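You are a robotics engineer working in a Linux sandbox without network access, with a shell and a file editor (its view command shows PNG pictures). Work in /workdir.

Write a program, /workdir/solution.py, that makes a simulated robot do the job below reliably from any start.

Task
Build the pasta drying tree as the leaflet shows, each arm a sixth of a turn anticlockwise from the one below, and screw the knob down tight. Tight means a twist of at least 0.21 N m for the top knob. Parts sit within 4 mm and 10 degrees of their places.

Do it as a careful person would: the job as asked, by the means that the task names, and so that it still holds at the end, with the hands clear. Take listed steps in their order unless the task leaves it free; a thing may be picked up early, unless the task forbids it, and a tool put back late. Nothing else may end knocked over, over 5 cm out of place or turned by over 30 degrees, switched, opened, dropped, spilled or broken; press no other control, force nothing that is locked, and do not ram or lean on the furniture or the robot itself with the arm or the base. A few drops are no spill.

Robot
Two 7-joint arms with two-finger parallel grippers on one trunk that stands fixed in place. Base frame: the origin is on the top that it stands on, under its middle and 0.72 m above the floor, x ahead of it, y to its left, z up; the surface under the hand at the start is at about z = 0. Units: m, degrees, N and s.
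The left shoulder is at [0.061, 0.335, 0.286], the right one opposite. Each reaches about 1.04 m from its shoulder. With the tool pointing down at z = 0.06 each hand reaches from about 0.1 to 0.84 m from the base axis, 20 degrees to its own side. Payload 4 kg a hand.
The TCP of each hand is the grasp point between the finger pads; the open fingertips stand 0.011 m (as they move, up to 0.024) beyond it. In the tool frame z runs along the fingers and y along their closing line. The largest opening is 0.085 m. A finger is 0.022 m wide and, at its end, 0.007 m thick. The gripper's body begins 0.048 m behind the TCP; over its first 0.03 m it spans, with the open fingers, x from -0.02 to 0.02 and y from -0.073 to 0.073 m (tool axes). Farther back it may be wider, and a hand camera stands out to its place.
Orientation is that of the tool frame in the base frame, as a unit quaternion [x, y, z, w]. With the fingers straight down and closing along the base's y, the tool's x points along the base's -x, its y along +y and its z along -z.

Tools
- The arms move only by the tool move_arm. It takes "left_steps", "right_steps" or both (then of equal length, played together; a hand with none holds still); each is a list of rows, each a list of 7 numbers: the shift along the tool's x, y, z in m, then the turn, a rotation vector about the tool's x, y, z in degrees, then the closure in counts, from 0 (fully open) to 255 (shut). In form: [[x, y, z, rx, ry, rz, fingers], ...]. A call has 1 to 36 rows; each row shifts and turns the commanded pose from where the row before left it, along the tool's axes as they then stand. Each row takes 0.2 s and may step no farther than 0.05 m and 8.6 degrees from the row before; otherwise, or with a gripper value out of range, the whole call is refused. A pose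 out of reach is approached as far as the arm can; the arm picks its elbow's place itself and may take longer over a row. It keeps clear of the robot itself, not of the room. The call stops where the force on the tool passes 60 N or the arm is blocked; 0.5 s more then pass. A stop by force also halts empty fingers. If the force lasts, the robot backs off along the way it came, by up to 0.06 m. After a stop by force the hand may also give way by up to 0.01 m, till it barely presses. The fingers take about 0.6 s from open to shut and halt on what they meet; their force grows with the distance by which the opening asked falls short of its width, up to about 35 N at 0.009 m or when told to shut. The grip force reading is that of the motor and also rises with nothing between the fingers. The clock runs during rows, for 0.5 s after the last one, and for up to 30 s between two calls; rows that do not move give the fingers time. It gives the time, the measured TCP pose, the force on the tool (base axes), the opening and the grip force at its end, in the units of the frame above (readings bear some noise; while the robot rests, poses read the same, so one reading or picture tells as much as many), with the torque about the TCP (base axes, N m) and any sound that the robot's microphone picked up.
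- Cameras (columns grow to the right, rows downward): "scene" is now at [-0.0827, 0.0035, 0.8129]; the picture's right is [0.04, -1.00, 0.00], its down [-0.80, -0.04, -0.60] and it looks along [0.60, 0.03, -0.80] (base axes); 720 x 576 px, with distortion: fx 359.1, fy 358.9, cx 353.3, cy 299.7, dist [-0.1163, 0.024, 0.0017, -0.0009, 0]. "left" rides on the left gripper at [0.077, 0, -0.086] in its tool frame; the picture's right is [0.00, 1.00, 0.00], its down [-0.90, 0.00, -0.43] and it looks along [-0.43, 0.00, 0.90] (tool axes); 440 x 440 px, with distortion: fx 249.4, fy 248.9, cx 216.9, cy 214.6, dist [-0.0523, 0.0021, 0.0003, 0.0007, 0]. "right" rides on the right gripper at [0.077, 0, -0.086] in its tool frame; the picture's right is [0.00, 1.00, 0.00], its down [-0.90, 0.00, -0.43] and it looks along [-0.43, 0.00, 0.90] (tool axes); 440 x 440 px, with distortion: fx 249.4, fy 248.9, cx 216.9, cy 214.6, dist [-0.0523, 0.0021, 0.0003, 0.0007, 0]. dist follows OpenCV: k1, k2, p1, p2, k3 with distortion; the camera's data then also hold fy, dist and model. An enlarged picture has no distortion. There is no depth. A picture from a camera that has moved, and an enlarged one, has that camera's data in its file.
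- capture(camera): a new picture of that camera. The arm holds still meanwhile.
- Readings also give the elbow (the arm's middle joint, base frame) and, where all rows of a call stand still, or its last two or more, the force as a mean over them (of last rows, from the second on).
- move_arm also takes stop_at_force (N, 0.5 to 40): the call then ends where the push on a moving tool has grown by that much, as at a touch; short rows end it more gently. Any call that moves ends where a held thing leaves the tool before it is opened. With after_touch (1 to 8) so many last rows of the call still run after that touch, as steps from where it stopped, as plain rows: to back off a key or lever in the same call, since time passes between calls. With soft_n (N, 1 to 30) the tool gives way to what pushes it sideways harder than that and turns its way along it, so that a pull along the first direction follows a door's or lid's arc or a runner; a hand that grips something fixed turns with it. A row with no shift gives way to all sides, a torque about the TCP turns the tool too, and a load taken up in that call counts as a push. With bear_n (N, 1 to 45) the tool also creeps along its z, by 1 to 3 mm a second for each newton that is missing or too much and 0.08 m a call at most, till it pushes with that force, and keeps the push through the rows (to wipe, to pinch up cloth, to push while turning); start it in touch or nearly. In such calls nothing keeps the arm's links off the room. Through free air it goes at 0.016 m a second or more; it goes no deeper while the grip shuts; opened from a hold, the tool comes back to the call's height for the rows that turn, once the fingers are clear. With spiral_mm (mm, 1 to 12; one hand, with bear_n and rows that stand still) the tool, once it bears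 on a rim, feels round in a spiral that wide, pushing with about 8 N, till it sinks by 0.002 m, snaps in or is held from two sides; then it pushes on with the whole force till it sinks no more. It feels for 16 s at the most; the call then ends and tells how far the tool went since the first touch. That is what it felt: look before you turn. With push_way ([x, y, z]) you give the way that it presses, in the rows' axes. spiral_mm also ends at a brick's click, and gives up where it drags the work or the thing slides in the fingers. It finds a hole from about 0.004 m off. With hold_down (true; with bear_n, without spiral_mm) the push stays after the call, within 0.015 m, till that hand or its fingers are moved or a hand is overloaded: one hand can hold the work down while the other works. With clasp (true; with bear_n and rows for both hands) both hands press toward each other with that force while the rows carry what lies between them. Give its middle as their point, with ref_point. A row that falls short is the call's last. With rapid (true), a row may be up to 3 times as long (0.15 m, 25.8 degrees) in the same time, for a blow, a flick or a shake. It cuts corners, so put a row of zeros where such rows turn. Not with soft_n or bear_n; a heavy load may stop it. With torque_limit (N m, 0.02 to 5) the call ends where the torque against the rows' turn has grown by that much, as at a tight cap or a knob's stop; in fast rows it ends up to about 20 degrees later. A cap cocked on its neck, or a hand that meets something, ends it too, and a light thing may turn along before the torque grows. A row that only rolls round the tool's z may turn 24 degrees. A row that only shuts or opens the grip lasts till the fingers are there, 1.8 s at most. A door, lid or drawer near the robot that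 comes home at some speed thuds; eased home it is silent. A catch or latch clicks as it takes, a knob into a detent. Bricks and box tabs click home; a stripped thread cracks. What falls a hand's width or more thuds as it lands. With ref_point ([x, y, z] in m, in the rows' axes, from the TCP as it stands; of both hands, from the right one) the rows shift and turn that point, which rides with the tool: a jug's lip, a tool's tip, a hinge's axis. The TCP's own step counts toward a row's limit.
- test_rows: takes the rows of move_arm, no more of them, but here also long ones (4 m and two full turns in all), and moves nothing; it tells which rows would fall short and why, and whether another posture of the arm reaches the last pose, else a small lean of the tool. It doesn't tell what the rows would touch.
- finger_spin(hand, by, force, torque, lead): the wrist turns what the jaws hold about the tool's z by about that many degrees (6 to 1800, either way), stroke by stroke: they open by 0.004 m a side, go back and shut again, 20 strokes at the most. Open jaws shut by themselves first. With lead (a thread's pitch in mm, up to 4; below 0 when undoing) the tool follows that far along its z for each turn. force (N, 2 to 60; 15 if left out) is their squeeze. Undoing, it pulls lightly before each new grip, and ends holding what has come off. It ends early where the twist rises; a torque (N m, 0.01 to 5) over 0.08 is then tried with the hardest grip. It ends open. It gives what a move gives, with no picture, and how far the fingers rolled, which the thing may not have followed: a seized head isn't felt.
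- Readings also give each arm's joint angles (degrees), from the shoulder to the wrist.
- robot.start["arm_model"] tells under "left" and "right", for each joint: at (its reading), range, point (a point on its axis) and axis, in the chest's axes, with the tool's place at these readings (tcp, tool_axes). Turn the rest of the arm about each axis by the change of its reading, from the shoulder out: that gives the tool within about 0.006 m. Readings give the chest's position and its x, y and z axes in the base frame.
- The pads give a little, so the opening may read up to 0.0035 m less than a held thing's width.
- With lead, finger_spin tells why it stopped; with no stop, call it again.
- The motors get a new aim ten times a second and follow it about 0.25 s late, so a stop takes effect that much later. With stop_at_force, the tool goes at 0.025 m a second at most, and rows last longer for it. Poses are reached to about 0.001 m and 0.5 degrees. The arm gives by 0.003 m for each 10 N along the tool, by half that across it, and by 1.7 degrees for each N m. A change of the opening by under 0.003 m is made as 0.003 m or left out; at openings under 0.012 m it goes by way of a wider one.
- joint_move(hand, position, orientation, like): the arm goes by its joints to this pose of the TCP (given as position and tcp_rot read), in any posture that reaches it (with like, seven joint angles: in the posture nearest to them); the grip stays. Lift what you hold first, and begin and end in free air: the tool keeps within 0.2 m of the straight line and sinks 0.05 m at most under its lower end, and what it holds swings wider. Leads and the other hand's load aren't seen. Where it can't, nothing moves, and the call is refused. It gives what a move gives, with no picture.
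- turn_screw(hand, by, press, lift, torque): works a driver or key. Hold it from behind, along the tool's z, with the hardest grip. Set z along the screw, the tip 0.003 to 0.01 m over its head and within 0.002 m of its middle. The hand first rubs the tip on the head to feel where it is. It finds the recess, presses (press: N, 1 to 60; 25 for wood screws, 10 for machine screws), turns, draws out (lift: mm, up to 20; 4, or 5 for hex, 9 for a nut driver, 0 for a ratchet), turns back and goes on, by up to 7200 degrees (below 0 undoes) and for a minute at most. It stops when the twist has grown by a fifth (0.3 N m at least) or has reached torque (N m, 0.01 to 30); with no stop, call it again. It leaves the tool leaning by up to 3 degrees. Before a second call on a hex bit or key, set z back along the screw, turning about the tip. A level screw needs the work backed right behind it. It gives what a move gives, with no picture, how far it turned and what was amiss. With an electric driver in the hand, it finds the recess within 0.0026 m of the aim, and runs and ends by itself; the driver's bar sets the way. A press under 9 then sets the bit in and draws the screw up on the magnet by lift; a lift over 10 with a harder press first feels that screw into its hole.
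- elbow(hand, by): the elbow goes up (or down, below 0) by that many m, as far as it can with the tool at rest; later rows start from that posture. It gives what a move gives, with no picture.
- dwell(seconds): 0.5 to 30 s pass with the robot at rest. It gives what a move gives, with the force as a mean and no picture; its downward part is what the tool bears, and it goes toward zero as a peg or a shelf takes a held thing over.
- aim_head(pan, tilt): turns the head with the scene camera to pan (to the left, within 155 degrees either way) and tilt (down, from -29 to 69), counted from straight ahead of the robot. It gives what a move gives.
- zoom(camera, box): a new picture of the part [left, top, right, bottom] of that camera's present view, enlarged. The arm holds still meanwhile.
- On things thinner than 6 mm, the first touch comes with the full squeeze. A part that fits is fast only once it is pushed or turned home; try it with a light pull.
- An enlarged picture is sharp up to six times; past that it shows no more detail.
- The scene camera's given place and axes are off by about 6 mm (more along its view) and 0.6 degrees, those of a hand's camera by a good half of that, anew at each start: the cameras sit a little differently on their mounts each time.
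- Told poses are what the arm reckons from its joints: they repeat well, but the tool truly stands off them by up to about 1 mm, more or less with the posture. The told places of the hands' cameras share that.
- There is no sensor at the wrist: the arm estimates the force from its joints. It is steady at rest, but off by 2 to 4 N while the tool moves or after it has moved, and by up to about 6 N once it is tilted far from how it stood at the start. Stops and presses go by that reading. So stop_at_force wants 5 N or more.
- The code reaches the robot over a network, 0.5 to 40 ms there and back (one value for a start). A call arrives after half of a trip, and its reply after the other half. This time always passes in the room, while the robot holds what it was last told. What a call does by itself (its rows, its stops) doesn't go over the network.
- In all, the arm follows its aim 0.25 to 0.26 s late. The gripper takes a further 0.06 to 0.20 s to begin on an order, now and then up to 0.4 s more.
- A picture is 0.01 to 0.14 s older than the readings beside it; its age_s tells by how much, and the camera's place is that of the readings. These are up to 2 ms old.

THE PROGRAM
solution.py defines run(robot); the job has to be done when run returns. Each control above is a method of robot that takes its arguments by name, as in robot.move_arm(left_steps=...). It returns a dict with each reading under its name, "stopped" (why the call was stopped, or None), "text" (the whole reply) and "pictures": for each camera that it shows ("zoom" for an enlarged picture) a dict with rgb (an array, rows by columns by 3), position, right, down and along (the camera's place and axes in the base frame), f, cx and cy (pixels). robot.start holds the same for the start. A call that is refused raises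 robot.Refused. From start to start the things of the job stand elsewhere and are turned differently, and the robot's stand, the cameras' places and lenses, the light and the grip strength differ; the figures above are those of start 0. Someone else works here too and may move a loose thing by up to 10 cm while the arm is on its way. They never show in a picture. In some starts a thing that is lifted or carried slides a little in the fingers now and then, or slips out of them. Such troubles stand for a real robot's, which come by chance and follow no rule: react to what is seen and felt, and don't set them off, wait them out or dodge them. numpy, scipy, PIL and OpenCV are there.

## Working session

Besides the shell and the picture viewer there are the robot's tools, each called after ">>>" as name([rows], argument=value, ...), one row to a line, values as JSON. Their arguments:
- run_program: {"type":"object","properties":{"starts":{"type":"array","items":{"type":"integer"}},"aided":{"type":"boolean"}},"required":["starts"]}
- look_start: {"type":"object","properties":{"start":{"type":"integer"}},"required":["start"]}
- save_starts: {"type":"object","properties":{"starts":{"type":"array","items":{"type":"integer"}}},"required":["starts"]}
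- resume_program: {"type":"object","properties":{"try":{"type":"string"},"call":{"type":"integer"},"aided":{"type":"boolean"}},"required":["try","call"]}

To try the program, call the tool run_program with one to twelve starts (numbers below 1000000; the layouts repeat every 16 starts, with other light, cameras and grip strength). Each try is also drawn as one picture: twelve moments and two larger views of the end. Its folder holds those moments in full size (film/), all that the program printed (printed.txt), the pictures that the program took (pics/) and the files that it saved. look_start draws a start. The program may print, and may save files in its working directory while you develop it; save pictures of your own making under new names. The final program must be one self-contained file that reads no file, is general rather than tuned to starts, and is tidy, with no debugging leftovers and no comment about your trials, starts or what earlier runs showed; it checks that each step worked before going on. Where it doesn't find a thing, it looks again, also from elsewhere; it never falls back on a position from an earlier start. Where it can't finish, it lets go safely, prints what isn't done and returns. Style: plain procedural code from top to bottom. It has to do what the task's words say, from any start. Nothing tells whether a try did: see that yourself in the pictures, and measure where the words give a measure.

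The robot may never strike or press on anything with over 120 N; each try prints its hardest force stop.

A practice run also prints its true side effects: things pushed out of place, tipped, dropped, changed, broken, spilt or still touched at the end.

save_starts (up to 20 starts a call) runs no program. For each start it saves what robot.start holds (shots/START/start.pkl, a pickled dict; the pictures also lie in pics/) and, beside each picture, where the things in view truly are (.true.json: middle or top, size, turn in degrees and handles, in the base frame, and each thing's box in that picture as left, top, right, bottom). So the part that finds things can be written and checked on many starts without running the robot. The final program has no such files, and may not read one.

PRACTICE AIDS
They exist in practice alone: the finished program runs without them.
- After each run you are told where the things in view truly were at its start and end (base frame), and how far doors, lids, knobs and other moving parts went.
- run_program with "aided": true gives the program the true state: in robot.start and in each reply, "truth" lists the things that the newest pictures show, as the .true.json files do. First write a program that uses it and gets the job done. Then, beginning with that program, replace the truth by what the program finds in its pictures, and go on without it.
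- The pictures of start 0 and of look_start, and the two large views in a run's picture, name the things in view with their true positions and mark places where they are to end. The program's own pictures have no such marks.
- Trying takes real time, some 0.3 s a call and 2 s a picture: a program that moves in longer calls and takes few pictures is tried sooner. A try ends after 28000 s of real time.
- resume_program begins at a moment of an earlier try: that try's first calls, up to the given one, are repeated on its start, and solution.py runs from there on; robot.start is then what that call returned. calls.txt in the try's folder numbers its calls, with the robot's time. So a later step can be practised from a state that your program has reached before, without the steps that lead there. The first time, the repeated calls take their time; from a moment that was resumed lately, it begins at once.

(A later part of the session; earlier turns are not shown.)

```bash
cd /workdir && cat src/c_kin.py src/d_plan.py
```

```text
# ---------------------------------------------------------------- the robot's body

CAMERA = pose(np.array([[0, 1, 0], [-0.9026, 0, -0.4305], [-0.4305, 0, 0.9026]]).T, (0.077, 0, -0.086))
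SHUT = 0.0
OPEN = 0.085


def note(reply):
    if "left_position" in reply:
        now["readings"] = reply
    return reply


def tool(hand):
    readings = now["readings"]
    return pose(Rotation.from_quat(readings[hand + "_tcp_rot"]).as_matrix(), readings[hand + "_position"])


def joints(hand):
    return np.array(now["readings"][hand + "_joint angles"])


def opening(hand):
    return now["readings"][hand + "_finger_gap"]


def learn_arms(start):
    """Works out each arm's axes and tool with all of its joints at zero."""
    for hand in HANDS:
        model = start["arm_model"][hand]
        T = pose(np.array(start["chest axes"]).T, start["chest position"])
        points, axes = [], []
        for angle, point, axis in zip(model["at"], np.array(model["point"]), unit(np.array(model["axis"]))):
            points.append(T[:3, :3] @ point + T[:3, 3])
            axes.append(T[:3, :3] @ axis)
            T = T @ pose(place=point) @ turn(axis, -angle) @ pose(place=-point)
        arms[hand] = dict(points=np.array(points), axes=np.array(axes), limits=np.array(model["range"]),
                          tool=T @ pose(np.array(model["tool_axes"]).T, model["tcp"]),
                          mount=np.eye(4), aim=None, asked=OPEN, load=None)


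def forward(hand, q):
    """The tool's pose and the places of shoulder, elbow and wrist for joint angles q."""
    arm, T, places = arms[hand], np.eye(4), []
    for i, (point, axis) in enumerate(zip(arm["points"], arm["axes"])):
        if i % 2:
            places.append(T[..., :3, :3] @ point + T[..., :3, 3])
        T = T @ (pose(place=point) @ turn(axis, q[..., i]) @ pose(place=-point))
    return T @ arm["tool"], np.stack(places, -2)


def euler_zyz(R, sign):
    return np.degrees([np.arctan2(sign * R[..., 1, 2], sign * R[..., 0, 2]),
                       sign * np.arccos(np.clip(R[..., 2, 2], -1, 1)),
                       np.arctan2(sign * R[..., 2, 1], -sign * R[..., 2, 0])])


def inverse(hand, T, swivel, flip):
    """Joint angles for a tool pose, with the elbow swivelled from straight up and the wrist bent one way."""
    arm = arms[hand]
    heights = arm["points"][:, 2]
    upper, fore = heights[3] - heights[1], heights[5] - heights[3]
    shoulder = np.array([*arm["points"][0, :2], heights[1]])
    reach = T[..., :3, 3] - (arm["tool"][2, 3] - heights[5]) * T[..., :3, 2] - shoulder
    length, way = norm(reach, axis=-1, keepdims=True), unit(reach)
    side = unit(np.cross(Z, way))
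    angle = np.radians(swivel)[..., None]
    out = np.cross(way, side) * np.cos(angle) + side * np.sin(angle)
    cosine = np.clip((upper ** 2 + length ** 2 - fore ** 2) / (2 * upper * length), -1, 1)
    along, hinge = cosine * way + np.sqrt(1 - cosine ** 2) * out, np.cross(out, way)
    R = np.stack([np.cross(hinge, along), hinge, along], -1)
    bend = np.degrees(np.arccos(np.clip((length[..., 0] ** 2 - upper ** 2 - fore ** 2) / (2 * upper * fore), -1, 1)))
    first = euler_zyz(R, np.where((along * way)[..., :2].sum(-1) < 0, -1, 1))
    wrist = np.swapaxes(R @ turn(Y, bend)[..., :3, :3], -1, -2) @ T[..., :3, :3] @ arm["tool"][:3, :3].T
    q = np.stack(np.broadcast_arrays(*first, bend, *euler_zyz(wrist, flip)), -1)
    return q * np.round(arm["axes"][:, 1] + arm["axes"][:, 2])


def spare(hand, q):
    """How far the joint nearest to an end of its range is from it."""
    low, high = arms[hand]["limits"].T
    return np.minimum(q - low, high - q).min(-1)


def fingertip(gap):
    """How far the fingertips stand beyond the TCP at an opening."""
    return np.sqrt(0.05715 ** 2 - (gap / 2 - 0.0049) ** 2) - 0.032


def hand_boxes(gap):
    """The hand in its tool frame as rounded boxes: middles, half sizes and radii."""
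    w, tip = 500 * gap, 1000 * fingertip(gap)
    finger = [(-11, 11, w, w + 7, tip - 38, tip, 0),
              (-8, 8, w + 7, w + 14, tip - 38, tip - 7, 0),
              (-14, 14, w, w + 30, tip - 60, tip - 40, 1),
              (-19, 19, w, 66, -60, tip - 58, 1)]
    body = [(-19, 19, -74, 74, -100, -50, 2),
            (0, 0, 0, 0, -260, -132, 42),
            (-55, -30, -18, 18, -124, -84, 3),
            (81, 81, -6, 6, -100, -100, 21),
            (30, 70, -10, 10, -125, -105, 3),
            (30, 80, -46, 46, -184, -152, 5)]
    boxes = np.array(finger + [(a, b, -d, -c, e, f, r) for a, b, c, d, e, f, r in finger] + body) / 1000
    low, high = boxes[:, 0:6:2], boxes[:, 1:6:2]
    return (low + high) / 2, (high - low) / 2, boxes[:, 6]


def pad_edges(gap):
    """The edges of both finger pads that the hand's camera sees."""
    w, tip = 500 * gap + 0.1, 1000 * fingertip(gap)
    root = tip - 37.4
    lines = np.array([[(x, w + y, root + 1), (x, w + y, tip - 6)] for x, y in ((11, 1.57), (11, 6.64), (-11, 0))]
                     + [[(x, w + 2, z), (x, w + 6, z)] for x, z in ((11, root), (9.9, tip - 1.66))]
                     + [[(-x, w, z), (x, w, z)] for x, z in ((10, root), (5, tip + 0.1))])
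    return wires(np.vstack([lines, lines * [1, -1, 1]]), 0.6)


def hand_balls(gap, pitch):
    """Balls over the hand's boxes, no farther apart than pitch."""
    found = []
    for middle, half, radius in zip(*hand_boxes(gap)):
        steps = [np.linspace(-h, h, int(np.ceil(2 * h / pitch)) + 1) for h in half]
        found.append(balls(middle + np.stack(grid(*steps), 1), radius))
    return np.vstack(found)


LINK_RADII = np.array([0.065] * 8 + [0.055] * 5 + [0.06])


def link_points(places):
    shoulder, elbow, wrist = np.moveaxis(places[..., None, :, :], -2, 0)
    upper, fore = np.linspace(0, 1, 8)[:, None], np.linspace(0, 1, 7)[1:, None]
    return np.concatenate([shoulder + upper * (elbow - shoulder), elbow + fore * (wrist - elbow)], -2)


def arm_balls(hand, q, gap):
    T, places = forward(hand, q)
    body = hand_balls(gap, 0.025)
    return np.vstack([balls(link_points(places), LINK_RADII), balls(carry(T, body[:, :3]), body[:, 3] + 0.004)])


# ---------------------------------------------------------------- keeping clear

MAT_HALF = np.array([0.14, 0.13])
MAT_TOP = 0.008
FOOT_TOP = 0.0255
CRADLES = np.array([(x, y, 0.018) for xs, ys in (((0.019, -0.038), (-0.113, -0.078)), ((0.049, -0.064), (-0.036, -0.016)))
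                    for x in xs for y in ys])    # the posts on the left mat that hold column and spindle
SWIVELS, FLIPS = grid(np.arange(-75.0, 76, 15), [1, -1])


def support(points, inset=-0.002):
    """The height of what a thing would lie on at these points: table, mat or foot."""
    height = np.zeros(points.shape[:-1])
    for T in world["mats"]:
        height[(MAT_HALF - abs((points - T[:3, 3]) @ T[:3, :2])).min(-1) > inset] = MAT_TOP
    for foot in world["built"][:1]:
        height[norm(points[..., :2] - foot["pose"][:2, 3], axis=-1) < 0.08 - inset] = FOOT_TOP
    return height


def ground(points):
    """The height to stay above, with room for furniture behind and beside the work."""
    off = points - world["middle"]
    return np.where((off[..., 0] < -0.54) | (abs(off[..., 1]) > 0.67), 0.25, support(points))


def obstacles(without=None):
    """All that stands on the table, as balls."""
    parts = [bulk(p["kind"], p["pose"]) for p in world["loose"] + world["built"] if p is not without]
    return np.vstack([world["fixed"], balls(carry(world["mats"][0], CRADLES), 0.007)] + parts)


def body_of(hand):
    """An arm as it stands now, with what it holds, as balls."""
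    found, load = [arm_balls(hand, joints(hand), opening(hand))], arms[hand]["load"]
    if load:
        found.append(bulk(load["kind"], tool(hand) @ load["held"]))
    return np.vstack(found)


def load_of(hand):
    load = arms[hand]["load"]
    return bulk(load["kind"], load["held"]) if load else None


def hand_room(T, gap, things, load=None):
    """The free room round the hand, and round its load, at each of the tool poses T."""
    middle, half, radius = hand_boxes(gap)
    probes = hand_balls(gap, 1.0)
    if load is not None:
        probes = np.vstack([probes, load])
    points = carry(T, probes[:, :3])
    room = (points[..., 2] - probes[:, 3] - ground(points)).min(-1)
    for i, local in enumerate(carry(inv(T), things[:, :3])):
        near = norm(local + 0.1 * Z, axis=1) < 0.27 + things[:, 3]
        if room[i] > 0 and near.any():
            local, size = local[near], things[near, 3:]
            out = np.maximum(abs(local[:, None] - middle) - half, 0)
            room[i] = min(room[i], (np.sqrt((out * out).sum(2)) - radius - size).min())
            if load is not None:
                room[i] = min(room[i], (cdist(local, load[:, :3]) - load[:, 3] - size).min())
    return room


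def link_room(hand, places, things):
    """The free room round upper arm and forearm."""
    points = link_points(places)[..., 2:, :]
    room = (points[..., 2] - LINK_RADII[2:] - np.maximum(ground(points), 0.045)).min(-1)
    own = norm(things[:, :2] - arms[hand]["points"][0, :2], axis=1) < 0.002
    tall = things[(things[:, 2] + things[:, 3] > 0.045) & ~own]
    gaps = (cdist(points.reshape(-1, 3), tall[:, :3]) - tall[:, 3]).min(1).reshape(points.shape[:-1])
    return np.minimum(room, (gaps - LINK_RADII[2:]).min(-1))


def postures(hand, paths):
    """Joint angles for each path of tool poses in each posture, and how awkward they are."""
    q = inverse(hand, paths[:, None], SWIVELS[:, None], FLIPS[:, None])
    least = spare(hand, q).min(-1)
    straight = abs(q[..., 5]).min(-1)
    jump = abs(np.diff(q, axis=2)).max(axis=(2, 3), initial=0)
    cost = (np.maximum(28 - least, 0) / 8) ** 2 + (np.maximum(25 - straight, 0) / 8) ** 2 + (SWIVELS / 40) ** 2
    return q, np.where((least > 6) & (straight > 6) & (jump < 50), cost, np.inf)


def options(hand, paths, gap, things, margin, load=None, start=None):
    """For each path, the best posture in which the arm keeps clear, and its cost (inf for none).

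    The hand has to keep a margin at each pose of the path; the way from start adds to the cost.
    """
    q, cost = postures(hand, paths)
    if start is not None:
        cost = cost + abs(q[:, :, 0] - start).max(-1) / 70
    for i in np.flatnonzero(np.isfinite(cost).any(1)):
        if (hand_room(paths[i], gap, things, load) < margin).any():
            cost[i] = np.inf
            continue
        some = np.flatnonzero(np.isfinite(cost[i]))
        room = link_room(hand, forward(hand, q[i, some])[1], things).min(1)
        cost[i, some] += np.where(room > 0.01, np.maximum(0.05 - room, 0) * 60, np.inf)
    best = cost.argmin(1)
    rows = np.arange(len(paths))
    return q[rows, best], cost[rows, best]


def exact(hand, q, T):
    """The joint angles near q that put the tool at T."""
    def error(x):
        miss = inv(T) @ forward(hand, x)[0]
        return np.concatenate([miss[:3, 3], 0.2 * Rotation.from_matrix(miss[:3, :3]).as_rotvec(), 2e-5 * (x - q)])
    return least_squares(error, q, max_nfev=8).x


def way_room(hand, a, b, things):
    """The free room at close steps along the straight way in joint angles from a to b."""
    sweep = abs(b - a) @ [0.8, 0.8, 0.6, 0.6, 0.4, 0.4, 0.15]
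    T, places = forward(hand, np.linspace(a, b, int(np.radians(sweep) / 0.025) + 2))
    return np.minimum(link_room(hand, places, things) + 0.01, hand_room(T, opening(hand), things, load_of(hand)))


def find_way(hand, goal, things):
    """Joint angles to pass on the way to goal, found by growing a tree from each end; None if none."""
    start = joints(hand)
    ends = min(way_room(hand, q, q, things).min() for q in (start, goal))
    margin = min(0.02, ends - 0.003)

    def clear(a, b):
        return way_room(hand, a, b, things).min() >= margin

    if clear(start, goal):
        return [start, goal]
    random = np.random.default_rng(0)
    low, high = arms[hand]["limits"].T
    trees = [[[start]], [[goal]]]
    for trial in range(400):
        share = random.uniform()
        spread = np.array([30, 25, 30, 25, 30, 30, 30]) * min(0.5 + trial / 60, 2)
        via = start + share * (goal - start) + random.normal(size=7) * spread + [0, -12, 0, -8, 0, 0, 0]
        via = np.clip(via, low + 10, high - 10)
        if way_room(hand, via, via, things).min() < margin + 0.01:
            continue
        reached = []
        for tree in trees:
            nearest = min(tree, key=lambda way: norm(way[-1] - via))
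            if clear(nearest[-1], via):
                tree.append(nearest + [via])
                reached.append(tree[-1])
        if len(reached) == 2:
            way, short = reached[0] + reached[1][-2::-1], [start]
            i = 0
            while i < len(way) - 1:
                i = next(j for j in range(len(way) - 1, i, -1) if j == i + 1 or clear(way[i], way[j]))
                short.append(way[i])
            return short
    return None


# ---------------------------------------------------------------- moving

def counts(gap):
    return float(np.clip(255 * (1 - gap / OPEN), 0, 255))


def set_fingers(hand, gap):
    arms[hand]["asked"] = gap
    note(now["robot"].move_arm(**{hand + "_steps": [[0] * 6 + [counts(gap)]]}))


def glide(hand, goal, step=0.04, **how):
    """Moves the tool straight to goal; tells why the move was stopped, if it was.

    The rows start from the pose last commanded, which the arm holds only to about a millimetre.
    """
    start, aim = tool(hand), arms[hand]["aim"]
    if aim is not None and apart(aim, start)[0] < 0.002:
        miss = inv(aim) @ start
        start = aim @ nudge(0.3 * np.concatenate([miss[:3, 3], Rotation.from_matrix(miss[:3, :3]).as_rotvec()]))
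    R, way = start[:3, :3], goal[:3, 3] - start[:3, 3]
    spin = Rotation.from_matrix(R.T @ goal[:3, :3]).as_rotvec()
    count = int(np.clip(np.ceil(max(norm(way) / step, np.degrees(norm(spin)) / 7)), 1, 36))
    rows = []
    for _ in range(count):
        rows.append([*(R.T @ way / count).tolist(), *np.degrees(spin / count).tolist(), counts(arms[hand]["asked"])])
        R = R @ Rotation.from_rotvec(spin / count).as_matrix()
    stopped = note(now["robot"].move_arm(**{hand + "_steps": rows}, **how))["stopped"]
    arms[hand]["aim"] = None if stopped else goal
    return stopped


def settle(hand, goal):
    """Moves the tool to goal through free air, and once more if it misses it."""
    for _ in range(3):
        stopped = glide(hand, goal)
        if stopped:
            raise Setback(f"a move was stopped ({stopped})")
        distance, angle = apart(tool(hand), goal)
        if distance < 0.001 and angle < 0.7:
            break


def swing(hand, a, b):
    """Goes from joint angles a to b, in pieces so short that the robot's own way is the one planned."""
    T = forward(hand, np.linspace(a, b, 9))[0]
    places = T[:, :3, 3]
    bulge = norm(places - np.linspace(places[0], places[-1], 9), axis=1).max()
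    sinking = min(places[0, 2], places[-1, 2]) - places[:, 2].min()
    tipping = np.degrees(norm(np.diff(T[:, 2, :3], axis=0), axis=1).sum())
    if bulge < 0.06 and sinking < 0.03 and tipping < (50 if arms[hand]["load"] else 100):
        arms[hand]["aim"] = None
        try:
            reply = note(now["robot"].joint_move(hand=hand, position=places[-1].tolist(), like=b.tolist(),
                                                 orientation=Rotation.from_matrix(T[-1, :3, :3]).as_quat().tolist()))
        except now["robot"].Refused as refusal:
            if abs(b - a).max() < 10:
                raise Setback(f"a move was refused ({refusal})")
        else:
            if reply["stopped"]:
                raise Setback(f"a move was stopped ({reply['stopped']})")
            return
    swing(hand, a, (a + b) / 2)
    swing(hand, (a + b) / 2, b)


def make_way(hand, keep_out):
    """Moves an empty hand aside if its arm is near any of the balls keep_out."""
    def room(q):
        body = arm_balls(hand, q, opening(hand))[3:]
        return (cdist(body[:, :3], keep_out[:, :3]) - body[:, 3:] - keep_out[:, 3]).min()

    if arms[hand]["load"] or room(joints(hand)) > 0.04:
        return
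    shoulder = arms[hand]["points"][1]
    outward = np.sign(shoulder[1])
    bearing, reach, height, azimuth = grid(outward * np.arange(-20, 81, 20), [0.36, 0.48], [0.26, 0.4], [0, 90, 180, 270])
    places = turn(Z, bearing)[:, :3, 0] * reach[:, None] + shoulder * [1, 1, 0] + height[:, None] * Z
    paths = (pose(place=places) @ pointing(azimuth, 0))[:, None]
    things = np.vstack([obstacles(), body_of(OTHER[hand])])
    q, cost = options(hand, paths, opening(hand), things, 0.04, start=joints(hand))
    for i in np.argsort(cost)[:np.isfinite(cost).sum()]:
        way = find_way(hand, q[i, 0], things) if room(q[i, 0]) > 0.06 else None
        if way:
            for a, b in zip(way, way[1:]):
                swing(hand, a, b)
            return


def travel(hand, goal, q):
    """Brings the tool to goal; q holds the joint angles there and on the path that is to follow."""
    target = exact(hand, q[0], goal)
    way = find_way(hand, target, obstacles()) or [target]
    swept = [x for a, b in zip(way, way[1:]) for x in np.linspace(a, b, 6)] + list(q)
    keep_out = [arm_balls(hand, x, opening(hand))[3:] for x in swept]
    if arms[hand]["load"]:
        keep_out += [bulk(arms[hand]["load"]["kind"], forward(hand, x)[0] @ arms[hand]["load"]["held"]) for x in swept]
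    make_way(OTHER[hand], np.vstack(keep_out))
    way = find_way(hand, target, np.vstack([obstacles(), body_of(OTHER[hand])]))
    if not way:
        raise Setback("no clear way for the arm")
    for a, b in zip(way, way[1:]):
        swing(hand, a, b)
```

```bash
cd /workdir && cat src/e_vision.py src/f_find.py
```

```text
# ---------------------------------------------------------------- pictures

def sample(image, pixels, outside=0):
    return cv2.remap(image, pixels.astype(np.float32), None, cv2.INTER_LINEAR, borderValue=(outside,) * 3)


def make_view(picture, hand=None):
    """A picture with its gradients, its camera's corrected pose and the hands that may hide things."""
    smooth = cv2.GaussianBlur(picture["rgb"].astype(np.float32), (0, 0), 1.1)
    axes = np.array([picture["right"], picture["down"], picture["along"]]).T
    told = pose(Rotation.from_matrix(axes).as_matrix(), picture["position"])
    return dict(rgb=picture["rgb"], smooth=smooth, hand=hand, told=told,
                pose=told @ arms[hand]["mount"] if hand else told,
                f=picture["f"], centre=np.array([picture["cx"], picture["cy"]]),
                gradient=[cv2.Sobel(smooth, cv2.CV_32F, *d, scale=1 / 8) for d in ((1, 0), (0, 1))],
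                hands=[(tool(h), opening(h)) for h in HANDS])


def project(view, points):
    c = carry(inv(view["pose"]), points)
    return c[..., :2] / np.maximum(c[..., 2:], 1e-3) * view["f"] + view["centre"]


def zoom(camera, box):
    picture = note(now["robot"].zoom(camera=camera, box=[int(v) for v in box]))["pictures"]["zoom"]
    return make_view(picture, camera if camera in HANDS else None)


def close_up(hand, point, radius):
    """An enlarged picture from a hand's camera of all within radius of a point."""
    lens = now["robot"].start["pictures"][hand]
    size = lens["rgb"].shape[0]
    c = carry(inv(tool(hand) @ CAMERA @ arms[hand]["mount"]), point[None])[0]
    slope = c[:2] / max(c[2], 0.02)
    middle = slope * (1 + lens["dist"][0] * min(slope @ slope, 2)) * lens["f"] + [lens["cx"], lens["cy"]]
    half = np.clip(lens["f"] * radius / max(c[2], 0.02), size / 12, size / 2 - 1)
    middle = np.clip(middle, half, size - half)
    return zoom(hand, [*(middle - half), *(middle + half)])


def unhidden(view, points):
    """Which points are inside the picture and not behind a hand."""
    pixels = project(view, points)
    seen = ((pixels > 3) & (pixels < np.array(view["rgb"].shape[1::-1]) - 4)).all(1)
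    for T, gap in view["hands"]:
        middle, half, radius = (v[:10] for v in hand_boxes(gap))
        eye = carry(inv(T), view["pose"][None, :3, 3])[0]
        ray = (carry(inv(T), points) - eye)[:, None] + 1e-9
        size = half + radius[:, None] + 0.0007
        one, two = (middle - size - eye) / ray, (middle + size - eye) / ray
        enter, leave = np.minimum(one, two).max(2), np.maximum(one, two).min(2)
        seen &= ~((enter < leave) & (enter < 1) & (enter > 0.1)).any(1)
    return seen


# ---------------------------------------------------------------- fitting shapes to edges

def outline(view, shape, T, most=500):
    """Points and directions, in the part's frame, of the edges that a view shows of a shape at T."""
    eye = (inv(T) @ view["pose"])[:3, 3]
    points, ways, one, two = np.concatenate([s["edges"] for s in shape], 1)
    sight = eye - points
    front, also = np.einsum("ij,ij->i", sight, one) > 0, np.einsum("ij,ij->i", sight, two) > 0
    keep = np.flatnonzero((front != also) | (front & (np.einsum("ij,ij->i", one, two) < 0.92)))
    keep = keep[unhidden(view, carry(T, points[keep]))]
    keep = keep[np.linspace(0, len(keep) - 1, min(len(keep), most)).astype(int)]
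    rays = points[keep, None] + unit(sight[keep])[:, None] * np.linspace(0.018, 0.22, 20)[:, None] ** 2
    keep = keep[~inside(shape, rays).any(1)]
    return points[keep], ways[keep]


def edge_normals(view, T, points, ways):
    pixels = project(view, carry(T, points))
    return pixels, unit(project(view, carry(T, points + 1e-4 * ways)) - pixels)[:, ::-1] * [1, -1]


def nearest_edges(view, pixels, normals, reach):
    """How far across each model edge the likeliest edge of the picture lies, and how clear it is."""
    steps = np.arange(-np.ceil(2 * reach) - 2, np.ceil(2 * reach) + 3)
    gx, gy = (sample(g, pixels[:, None] + steps[:, None] * normals[:, None]) for g in view["gradient"])
    nx, ny = normals.T[:, :, None, None]
    across = norm(gx * nx + gy * ny, axis=2)
    clean = np.maximum(across - norm(gx * ny - gy * nx, axis=2), 0)[:, 1:-1]
    before, here, after = across[:, :-2], across[:, 1:-1], across[:, 2:]
    strength = np.where((here > before) & (here >= after), clean ** 2 / (clean ** 2 + 2.0 ** 2), 0)
    offset = steps[1:-1] + 0.5 * (before - after) / np.minimum(before - 2 * here + after, -1e-6)
    best = (strength * np.exp(-0.5 * (steps[1:-1] / reach) ** 2)).argmax(1)
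    rows = np.arange(len(pixels))
    return offset[rows, best] * (strength[rows, best] > 0), strength[rows, best]


def fit(views, shape, T, give, prior=None, reach=4.0):
    """Refines a pose until the shape's edges lie on the pictures' edges; gives it with a score up to 1.

    give: how far the pose may stray from prior, across and along its axis (m), in tilt and spin (degrees).
    """
    prior = T if prior is None else prior
    across, along, tilt, spin = give
    stiffness = 1 / np.array([across, across, along, *np.radians([tilt, tilt, spin])]) ** 2
    score = 0.0
    for width in [*np.geomspace(reach, 1.2, 6), 1.2, 1.2]:
        off = inv(prior) @ T
        H = np.diag(stiffness)
        g = -stiffness * np.concatenate([off[:3, 3], Rotation.from_matrix(off[:3, :3]).as_rotvec()])
        hits = []
        for view in views:
            points, ways = outline(view, shape, T)
            if len(points) < 12:
                continue
            pixels, normals = edge_normals(view, T, points, ways)
            offset, strength = nearest_edges(view, pixels, normals, width)
            M = inv(view["pose"]) @ T
            c = carry(M, points)
            slope = np.column_stack([normals, -(normals * c[:, :2]).sum(1) / c[:, 2]]) * view["f"] / c[:, 2:]
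            slope = slope @ M[:3, :3]
            J = np.hstack([slope, np.cross(points, slope)])
            weight = strength / (1 + (2 * offset / width) ** 2) / width ** 2
            H += J.T @ (J * weight[:, None])
            g += J.T @ (weight * offset)
            hits.append(strength * np.exp(-0.5 * offset ** 2))
        if not hits:
            return T, 0.0
        T = T @ nudge(np.linalg.solve(H, g))
        score = np.concatenate(hits).mean()
    return T, score


def edge_maps(view, scale):
    """How clear an edge of each of eight directions is at each pixel of the picture made smaller."""
    key = ("edges", scale)
    if key not in view:
        small = cv2.resize(view["rgb"].astype(np.float32), None, fx=1 / scale, fy=1 / scale, interpolation=cv2.INTER_AREA)
        small = cv2.GaussianBlur(small, (0, 0), 0.8)
        gx, gy = (cv2.Sobel(small, cv2.CV_32F, *d, scale=1 / 8) for d in ((1, 0), (0, 1)))
        across = np.array([norm(gx * np.cos(a) + gy * np.sin(a), axis=2) for a in np.arange(8) * np.pi / 8])
        clean = np.maximum(across - 1.5 * np.roll(across, 4, 0), 0)
        view[key] = np.array([cv2.GaussianBlur(c / (c + 4), (0, 0), 0.7) for c in clean], np.float32)
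    return view[key]


def search(views, shape, guesses, radius, give, grain=0.0005):
    """Slides each guessed pose across the first view by up to radius, then fits the best few."""
    view = views[0]
    depth = carry(inv(view["pose"]), guesses[:1, :3, 3])[0, 2]
    scale = int(np.clip(round(grain * view["f"] / max(depth, 0.02)), 1, 4))
    maps = edge_maps(view, scale)
    span = int(min(radius * view["f"] / max(depth, 0.02) / scale, 120)) + 1
    maps = np.pad(maps, ((0, 0), (span, span), (span, span)))
    ranked = []
    for T in guesses:
        points, ways = outline(view, shape, T, 220)
        if len(points) < 12:
            continue
        pixels, normals = edge_normals(view, T, points, ways)
        bins = np.round(np.arctan2(normals[:, 1], normals[:, 0]) * 8 / np.pi).astype(int) % 8
        votes = np.zeros((2 * span + 1, 2 * span + 1), np.float32)
        for b, (u, v) in zip(bins, ((pixels + 0.5) / scale).astype(int)):
            votes += maps[b, v:v + 2 * span + 1, u:u + 2 * span + 1]
        v, u = np.unravel_index(votes.argmax(), votes.shape)
        distance = carry(inv(view["pose"]) @ T, points)[:, 2].mean()
        slide = view["pose"][:3, :2] @ [u - span, v - span] * scale * distance / view["f"]
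        ranked.append((votes.max() / (len(points) + 10), pose(place=slide) @ T))
    ranked.sort(key=lambda r: -r[0])
    fits = [fit(views, shape, T, give, reach=1.5 + scale) for _, T in ranked[:4]]
    return max(fits, key=lambda f: f[1], default=(guesses[0], 0.0))


# ---------------------------------------------------------------- finding things by their colour

def whole_view(camera):
    height, width = now["robot"].start["pictures"][camera]["rgb"].shape[:2]
    return zoom(camera, [0, 0, width, height])


def colour_map(view, colour):
    """Up to 1, how blue or grey each pixel is, or how much paler or darker than what is round it."""
    red, _, blue = np.moveaxis(np.log(view["smooth"] + 4), 2, 0)
    warmth = red - blue
    warmth -= np.median(np.append(warmth[warmth > 0.3], 0.6)) - 0.6    # the room's wood shows the light's cast
    if colour == "blue":
        return np.clip((-0.22 - warmth) / 0.1, -1, 1)
    if colour == "grey":
        return np.clip((0.26 - abs(warmth)) / 0.08, -1, 1)
    green = np.ascontiguousarray(view["rgb"][..., 1])
    around = cv2.medianBlur(green, 2 * int(0.04 * view["f"] / view["pose"][2, 3]) + 1)
    return np.clip(np.log((green + 4.0) / (around + 4.0)) / (0.25 if colour == "pale" else -0.25), 0, 1)


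def colour_at(views, colour, points, screens):
    """The mean colour value at a grid of points, of the views in which no hand or ball hides them."""
    total, count = 0, 0
    for view in views:
        clear = np.ones(view["rgb"].shape[:2], np.float32)
        depths = carry(inv(view["pose"]), screens[:, :3])[:, 2]
        for pixel, depth, radius in zip(project(view, screens[:, :3]), depths, screens[:, 3]):
            if depth > 0.16:
                cv2.circle(clear, pixel.astype(int).tolist(), int(1.15 * radius * view["f"] / depth) + 1, 0, -1)
        pixels = project(view, points)
        seen = sample(clear, pixels)
        seen[seen > 0] *= unhidden(view, points[seen > 0]) * (3 if view["hand"] else 1)
        total, count = total + seen * sample(colour_map(view, colour).astype(np.float32), pixels), count + seen
    return total / np.maximum(count, 1)


def stencil(half_length, half_width, corner, margin, height, count=50):
    """Points and their weights on a line inside a rounded rectangle and on one outside it."""
    x, y = grid(*[np.arange(-h - 2 * margin, h + 2 * margin, margin / 4) for h in (half_length, half_width)])
    beyond = np.column_stack([abs(x) - half_length + corner, abs(y) - half_width + corner])
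    distance = norm(np.maximum(beyond, 0), axis=1) + np.minimum(beyond.max(1), 0) - corner
    lines = []
    for sign in (1, -1):
        line = np.flatnonzero(abs(distance + sign * margin) < margin / 7)
        line = np.random.default_rng(0).permutation(line)[:count]
        lines.append(np.column_stack([x[line], y[line], height + 0 * line, 0 * line + sign / len(line)]))
    return np.vstack(lines)


def scan(views, colour, marks, yaws, middle, half, pitch, screens):
    """Tries a stencil at all yaws and all places within half of middle; gives the best ones with their votes."""
    span, size = int(norm(marks[:, :2], axis=1).max() / pitch) + 1, 2 * int(half / pitch) + 1
    steps = (np.arange(size + 2 * span) - span - size // 2) * pitch
    x, y = np.meshgrid(middle[0] + steps, middle[1] + steps, indexing="ij")
    maps = {z: colour_at(views, colour, np.stack([x, y, z + 0 * x], -1), screens) for z in set(marks[:, 2])}
    votes = np.zeros((len(yaws), size, size), np.float32)
    for k, yaw in enumerate(yaws):
        cells = np.round(carry(turn(Z, yaw), marks[:, :3])[:, :2] / pitch).astype(int) + span
        for (i, j), (z, weight) in zip(cells, marks[:, 2:].tolist()):
            votes[k] += weight * maps[z][i:i + size, j:j + size]
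    best = votes.max(0)
    peaks = np.argwhere((best == cv2.dilate(best, np.ones((9, 9), np.uint8))) & (best > 0.3))
    peaks = sorted(peaks.tolist(), key=lambda p: -best[p[0], p[1]])
    return [(best[i, j], upright((x[i + span, 0], y[0, j + span], 0), yaws[votes[:, i, j].argmax()])) for i, j in peaks]


def leaflet_marks():
    """The leaflet's stencil: its base plate, and the board that slopes back from the plate's front."""
    plate = stencil(0.0965, 0.21, 0, 0.016, 0)
    y, z = grid([-0.228, -0.195, -0.1, 0, 0.1, 0.195, 0.228], [0.08, 0.16, 0.245])
    weights = np.where(abs(y) > 0.21, -1 / 12, 1 / 30)
    return np.vstack([plate, np.column_stack([0.0965 - 0.575 * z, y, z, weights])]) * [1, 1, 1, 2 / 3]


# ---------------------------------------------------------------- the layout

def calibrate(hand):
    """Measures how the camera sits on the hand, from the finger pads in its picture."""
    set_fingers(hand, OPEN)
    pads, T = pad_edges(opening(hand)), tool(hand)
    views = [close_up(hand, point, radius) for point, radius in
             zip(carry(T, np.array([[0, 0, -0.01], [0, 0.045, -0.008], [0, -0.045, -0.008]])), (0.08, 0.033, 0.033))]
    for view in views:
        view["hands"] = []
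    camera, give = views[0]["pose"], (0.01, 0.01, 0.4, 0.4)
    seen = search(views[:1], pads, pose(place=np.outer([0, -4, 4, -8, 8], camera[:3, 2]) / 1000) @ T, 0.014, give)[0]
    seen, score = fit(views[1:], pads, seen, give, prior=T)
    if score < 0.55:
        raise Setback(f"the {hand} camera does not make out its fingers")
    arms[hand]["mount"] = inv(views[0]["told"]) @ T @ inv(seen) @ camera


def robot_balls():
    posts = [chain(arm["points"][1] * [1, 1, 0], arm["points"][1], 0.06, 0.04) for arm in arms.values()]
    return np.vstack(posts + [chain((0, 0, 0), now["robot"].start["pictures"]["scene"]["position"], 0.05, 0.04)])


def find_layout():
    """Finds the two mats, the leaflet and, roughly, the foot."""
    views = [whole_view(camera) for camera in ("scene", *HANDS)]
    screens = np.vstack([robot_balls()] + [body_of(hand) for hand in HANDS])
    region, yaws = ((0.3, 0), 0.8, 0.008, screens), np.arange(-45, 45, 3)
    mats = []
    for vote, T in scan(views, "blue", stencil(*MAT_HALF, 0.01, 0.016, MAT_TOP), yaws, *region):
        if vote > 0.8 and all(apart(T, other)[0] > 0.25 for other in mats):
            mats.append(T)
    leaflets = scan(views[:1], "grey", leaflet_marks(), yaws, *region)
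    if len(mats) < 2 or not leaflets or leaflets[0][0] < 0.9:
        raise Setback("the mats and the leaflet are not all in view")
    world["mats"] = sorted(mats[:2], key=lambda T: -T[1, 3])
    world["middle"] = (mats[0] + mats[1])[:3, 3] / 2
    y, z = grid(np.linspace(-0.2, 0.2, 15), np.linspace(0, 0.25, 11))
    board = carry(leaflets[0][1], np.column_stack([0.085 - 0.575 * z, y, z]))
    world["fixed"] = np.vstack([robot_balls(), balls(board, 0.028)])


# ---------------------------------------------------------------- the loose parts

def all_round(step):
    return turn(Z, np.arange(0, 360, step))


def lengthwise(middle, height, rolls):
    """A long part's poses as it lies along x either way round, from its middle's pose with x along it."""
    yaws, rolls = grid([0, 1.3, -1.3, 180, 181.3, 178.7], rolls)
    return shift(z=height) @ turn(Z, yaws) @ turn(X, rolls) @ inv(middle)


FLIP = turn(X, 180)
RESTS = {    # the ways in which a part may lie at a place, each as a set of guesses
    "foot": [shift(z=SOCKET_TOP) @ turn(Z, np.arange(0, 60, 6))],
    "column": [lengthwise(shift(z=0.0575) @ turn(Y, -90), 0.015, [0, 20, 40])],
    "spindle": [lengthwise(shift(z=0.0745) @ turn(Y, -90), 0.012, [0, 20, 40])],
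    "arm": [lengthwise(shift(x=0.073), 0.007, [0]), lengthwise(shift(x=0.073), 0.011, [-60, -30, 30, 60, 90])],
    "ring": [shift(z=[0.007]), shift(z=0.008) @ all_round(30) @ turn(X, 27), shift(z=0.0125) @ all_round(20)[:9] @ turn(X, 90)],
    "knob": [shift(z=[0.0]), shift(z=[0.038]) @ FLIP, shift(z=0.016) @ all_round(15) @ turn(X, 87) @ shift(z=-0.019),
             shift(z=0.02) @ all_round(45) @ turn(X, 20) @ shift(z=-0.019)],
}
LOOKS = [    # colour, stencil, yaws, the parts that look like that, and the radius of a close-up
    ("grey", stencil(0.08, 0.08, 0.08, 0.016, 0.02), [0], ["foot"], 0.05),
    ("pale", stencil(0.0575, 0.015, 0, 0.008, 0.022), np.arange(0, 180, 3), ["column"], 0.1),
    ("pale", stencil(0.087, 0.0055, 0.0055, 0.005, 0.016), np.arange(0, 180, 2), ["arm", "spindle"], 0.115),
    ("dark", stencil(0.014, 0.014, 0.014, 0.006, 0.018), [0], ["ring", "knob"], 0.04),
]
FREE = (0.006, 0.006, 15, 25)


def missing(kind):
    """How many parts of a kind are not built in, not held and not known to lie somewhere."""
    known = world["built"] + world["loose"] + [arm["load"] for arm in arms.values() if arm["load"]]
    return sum(k == kind for k, _ in [("foot", 0)] + STEPS) - sum(part["kind"] == kind for part in known)


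def grounded(view, kind, T):
    """A pose moved along the line of sight till the part rests on what is under it, if that is near."""
    points = carry(T, np.concatenate([s["edges"][0] for s in SHAPES[kind]]))
    gap = (points[:, 2] - support(points, 0.004)).min()
    sight = points.mean(0) - view["pose"][:3, 3]
    return pose(place=sight * gap / abs(sight[2])) @ T if abs(gap) < 0.006 else T


def identify(view, mark, kinds):
    """Which of these parts lies at a mark, and how: score, kind and pose."""
    base = shift(z=support(mark[None, :3, 3])[0]) @ mark
    found = []
    for kind in kinds:
        for guesses in RESTS[kind]:
            T, score = search([view], SHAPES[kind], base @ guesses, 0.018, FREE, grain=0.0008)
            found.append(((score - 0.3) * np.sqrt(len(outline(view, SHAPES[kind], T)[0])), score, kind, T))
    return max(found, key=lambda f: f[0])[1:]


def look_over(hand):
    """Measures the mats that a hand's camera sees, and notes the parts there that are not known yet."""
    view = whole_view(hand)
    for i, mat in enumerate(world["mats"]):
        if len(outline(view, SHAPES["mat"], mat)[0]) > 200:
            T, score = search([view], SHAPES["mat"], mat @ turn(Z, [0, -2, 2, -4, 4]), 0.025, (0.02, 0.0003, 0.02, 3))
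            if score > 0.5:
                world["mats"][i] = upright(T[:3, 3] * [1, 1, 0], heading(T))
    for colour, marks, yaws, kinds, radius in LOOKS:
        if all(missing(kind) <= 0 for kind in kinds):
            continue
        screens = np.vstack([world["fixed"]] + [body_of(h) for h in HANDS] + [bulk(p["kind"], p["pose"]) for p in world["built"]])
        blanks = 0
        for vote, mark in scan([view], colour, marks, yaws, tool(hand)[:2, 3], 0.4, 0.0025, screens):
            known = obstacles()
            covered = (cdist(carry(mark, marks[marks[:, 3] > 0, :3]), known[:, :3]) < known[:, 3] + 0.006).any(1)
            if blanks > 3 or all(missing(kind) <= 0 for kind in kinds):
                break
            if covered.mean() > 0.5:
                continue
            near = close_up(hand, mark[:3, 3] + 0.02 * Z, radius)
            score, kind, T = identify(near, mark, kinds)
            LOG[-1].update(mark=mark, vote=vote, kinds=kinds, result=(score, kind, T), mats=list(world["mats"]), built=list(world["built"]))
            if score < 0.45:
                blanks += 1
            elif kind == "foot":
                world["built"].append(dict(kind=kind, pose=upright([*T[:2, 3], SOCKET_TOP], heading(T))))
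            else:
                world["loose"].append(dict(kind=kind, pose=grounded(near, kind, T), tried=[]))


def hover(spot, height=0.33):
    """Brings an empty hand's camera to look down on a spot; tells which hand."""
    azimuth, tilt, rise = grid(np.arange(0, 360, 30), [0, -20, 20], [0, 0.12])
    paths = (pose(place=spot) @ pointing(azimuth, tilt) @ shift(z=-height - rise))[:, None]
    plans = []
    for hand in HANDS:
        if not arms[hand]["load"]:
            q, cost = options(hand, paths, OPEN, obstacles(), 0.04, start=joints(hand))
            cost += abs(tilt) / 15 + 15 * rise
            plans.append((cost.min(), hand, paths[cost.argmin(), 0], q[cost.argmin()]))
    cost, hand, goal, q = min(plans, key=lambda p: p[0])
    if not np.isfinite(cost):
        raise Setback("no hand gets over the place")
    set_fingers(hand, OPEN)
    travel(hand, goal, q)
    make_way(OTHER[hand], chain(spot, spot + 0.25 * Z, 0.15, 0.1))
    return hand
```

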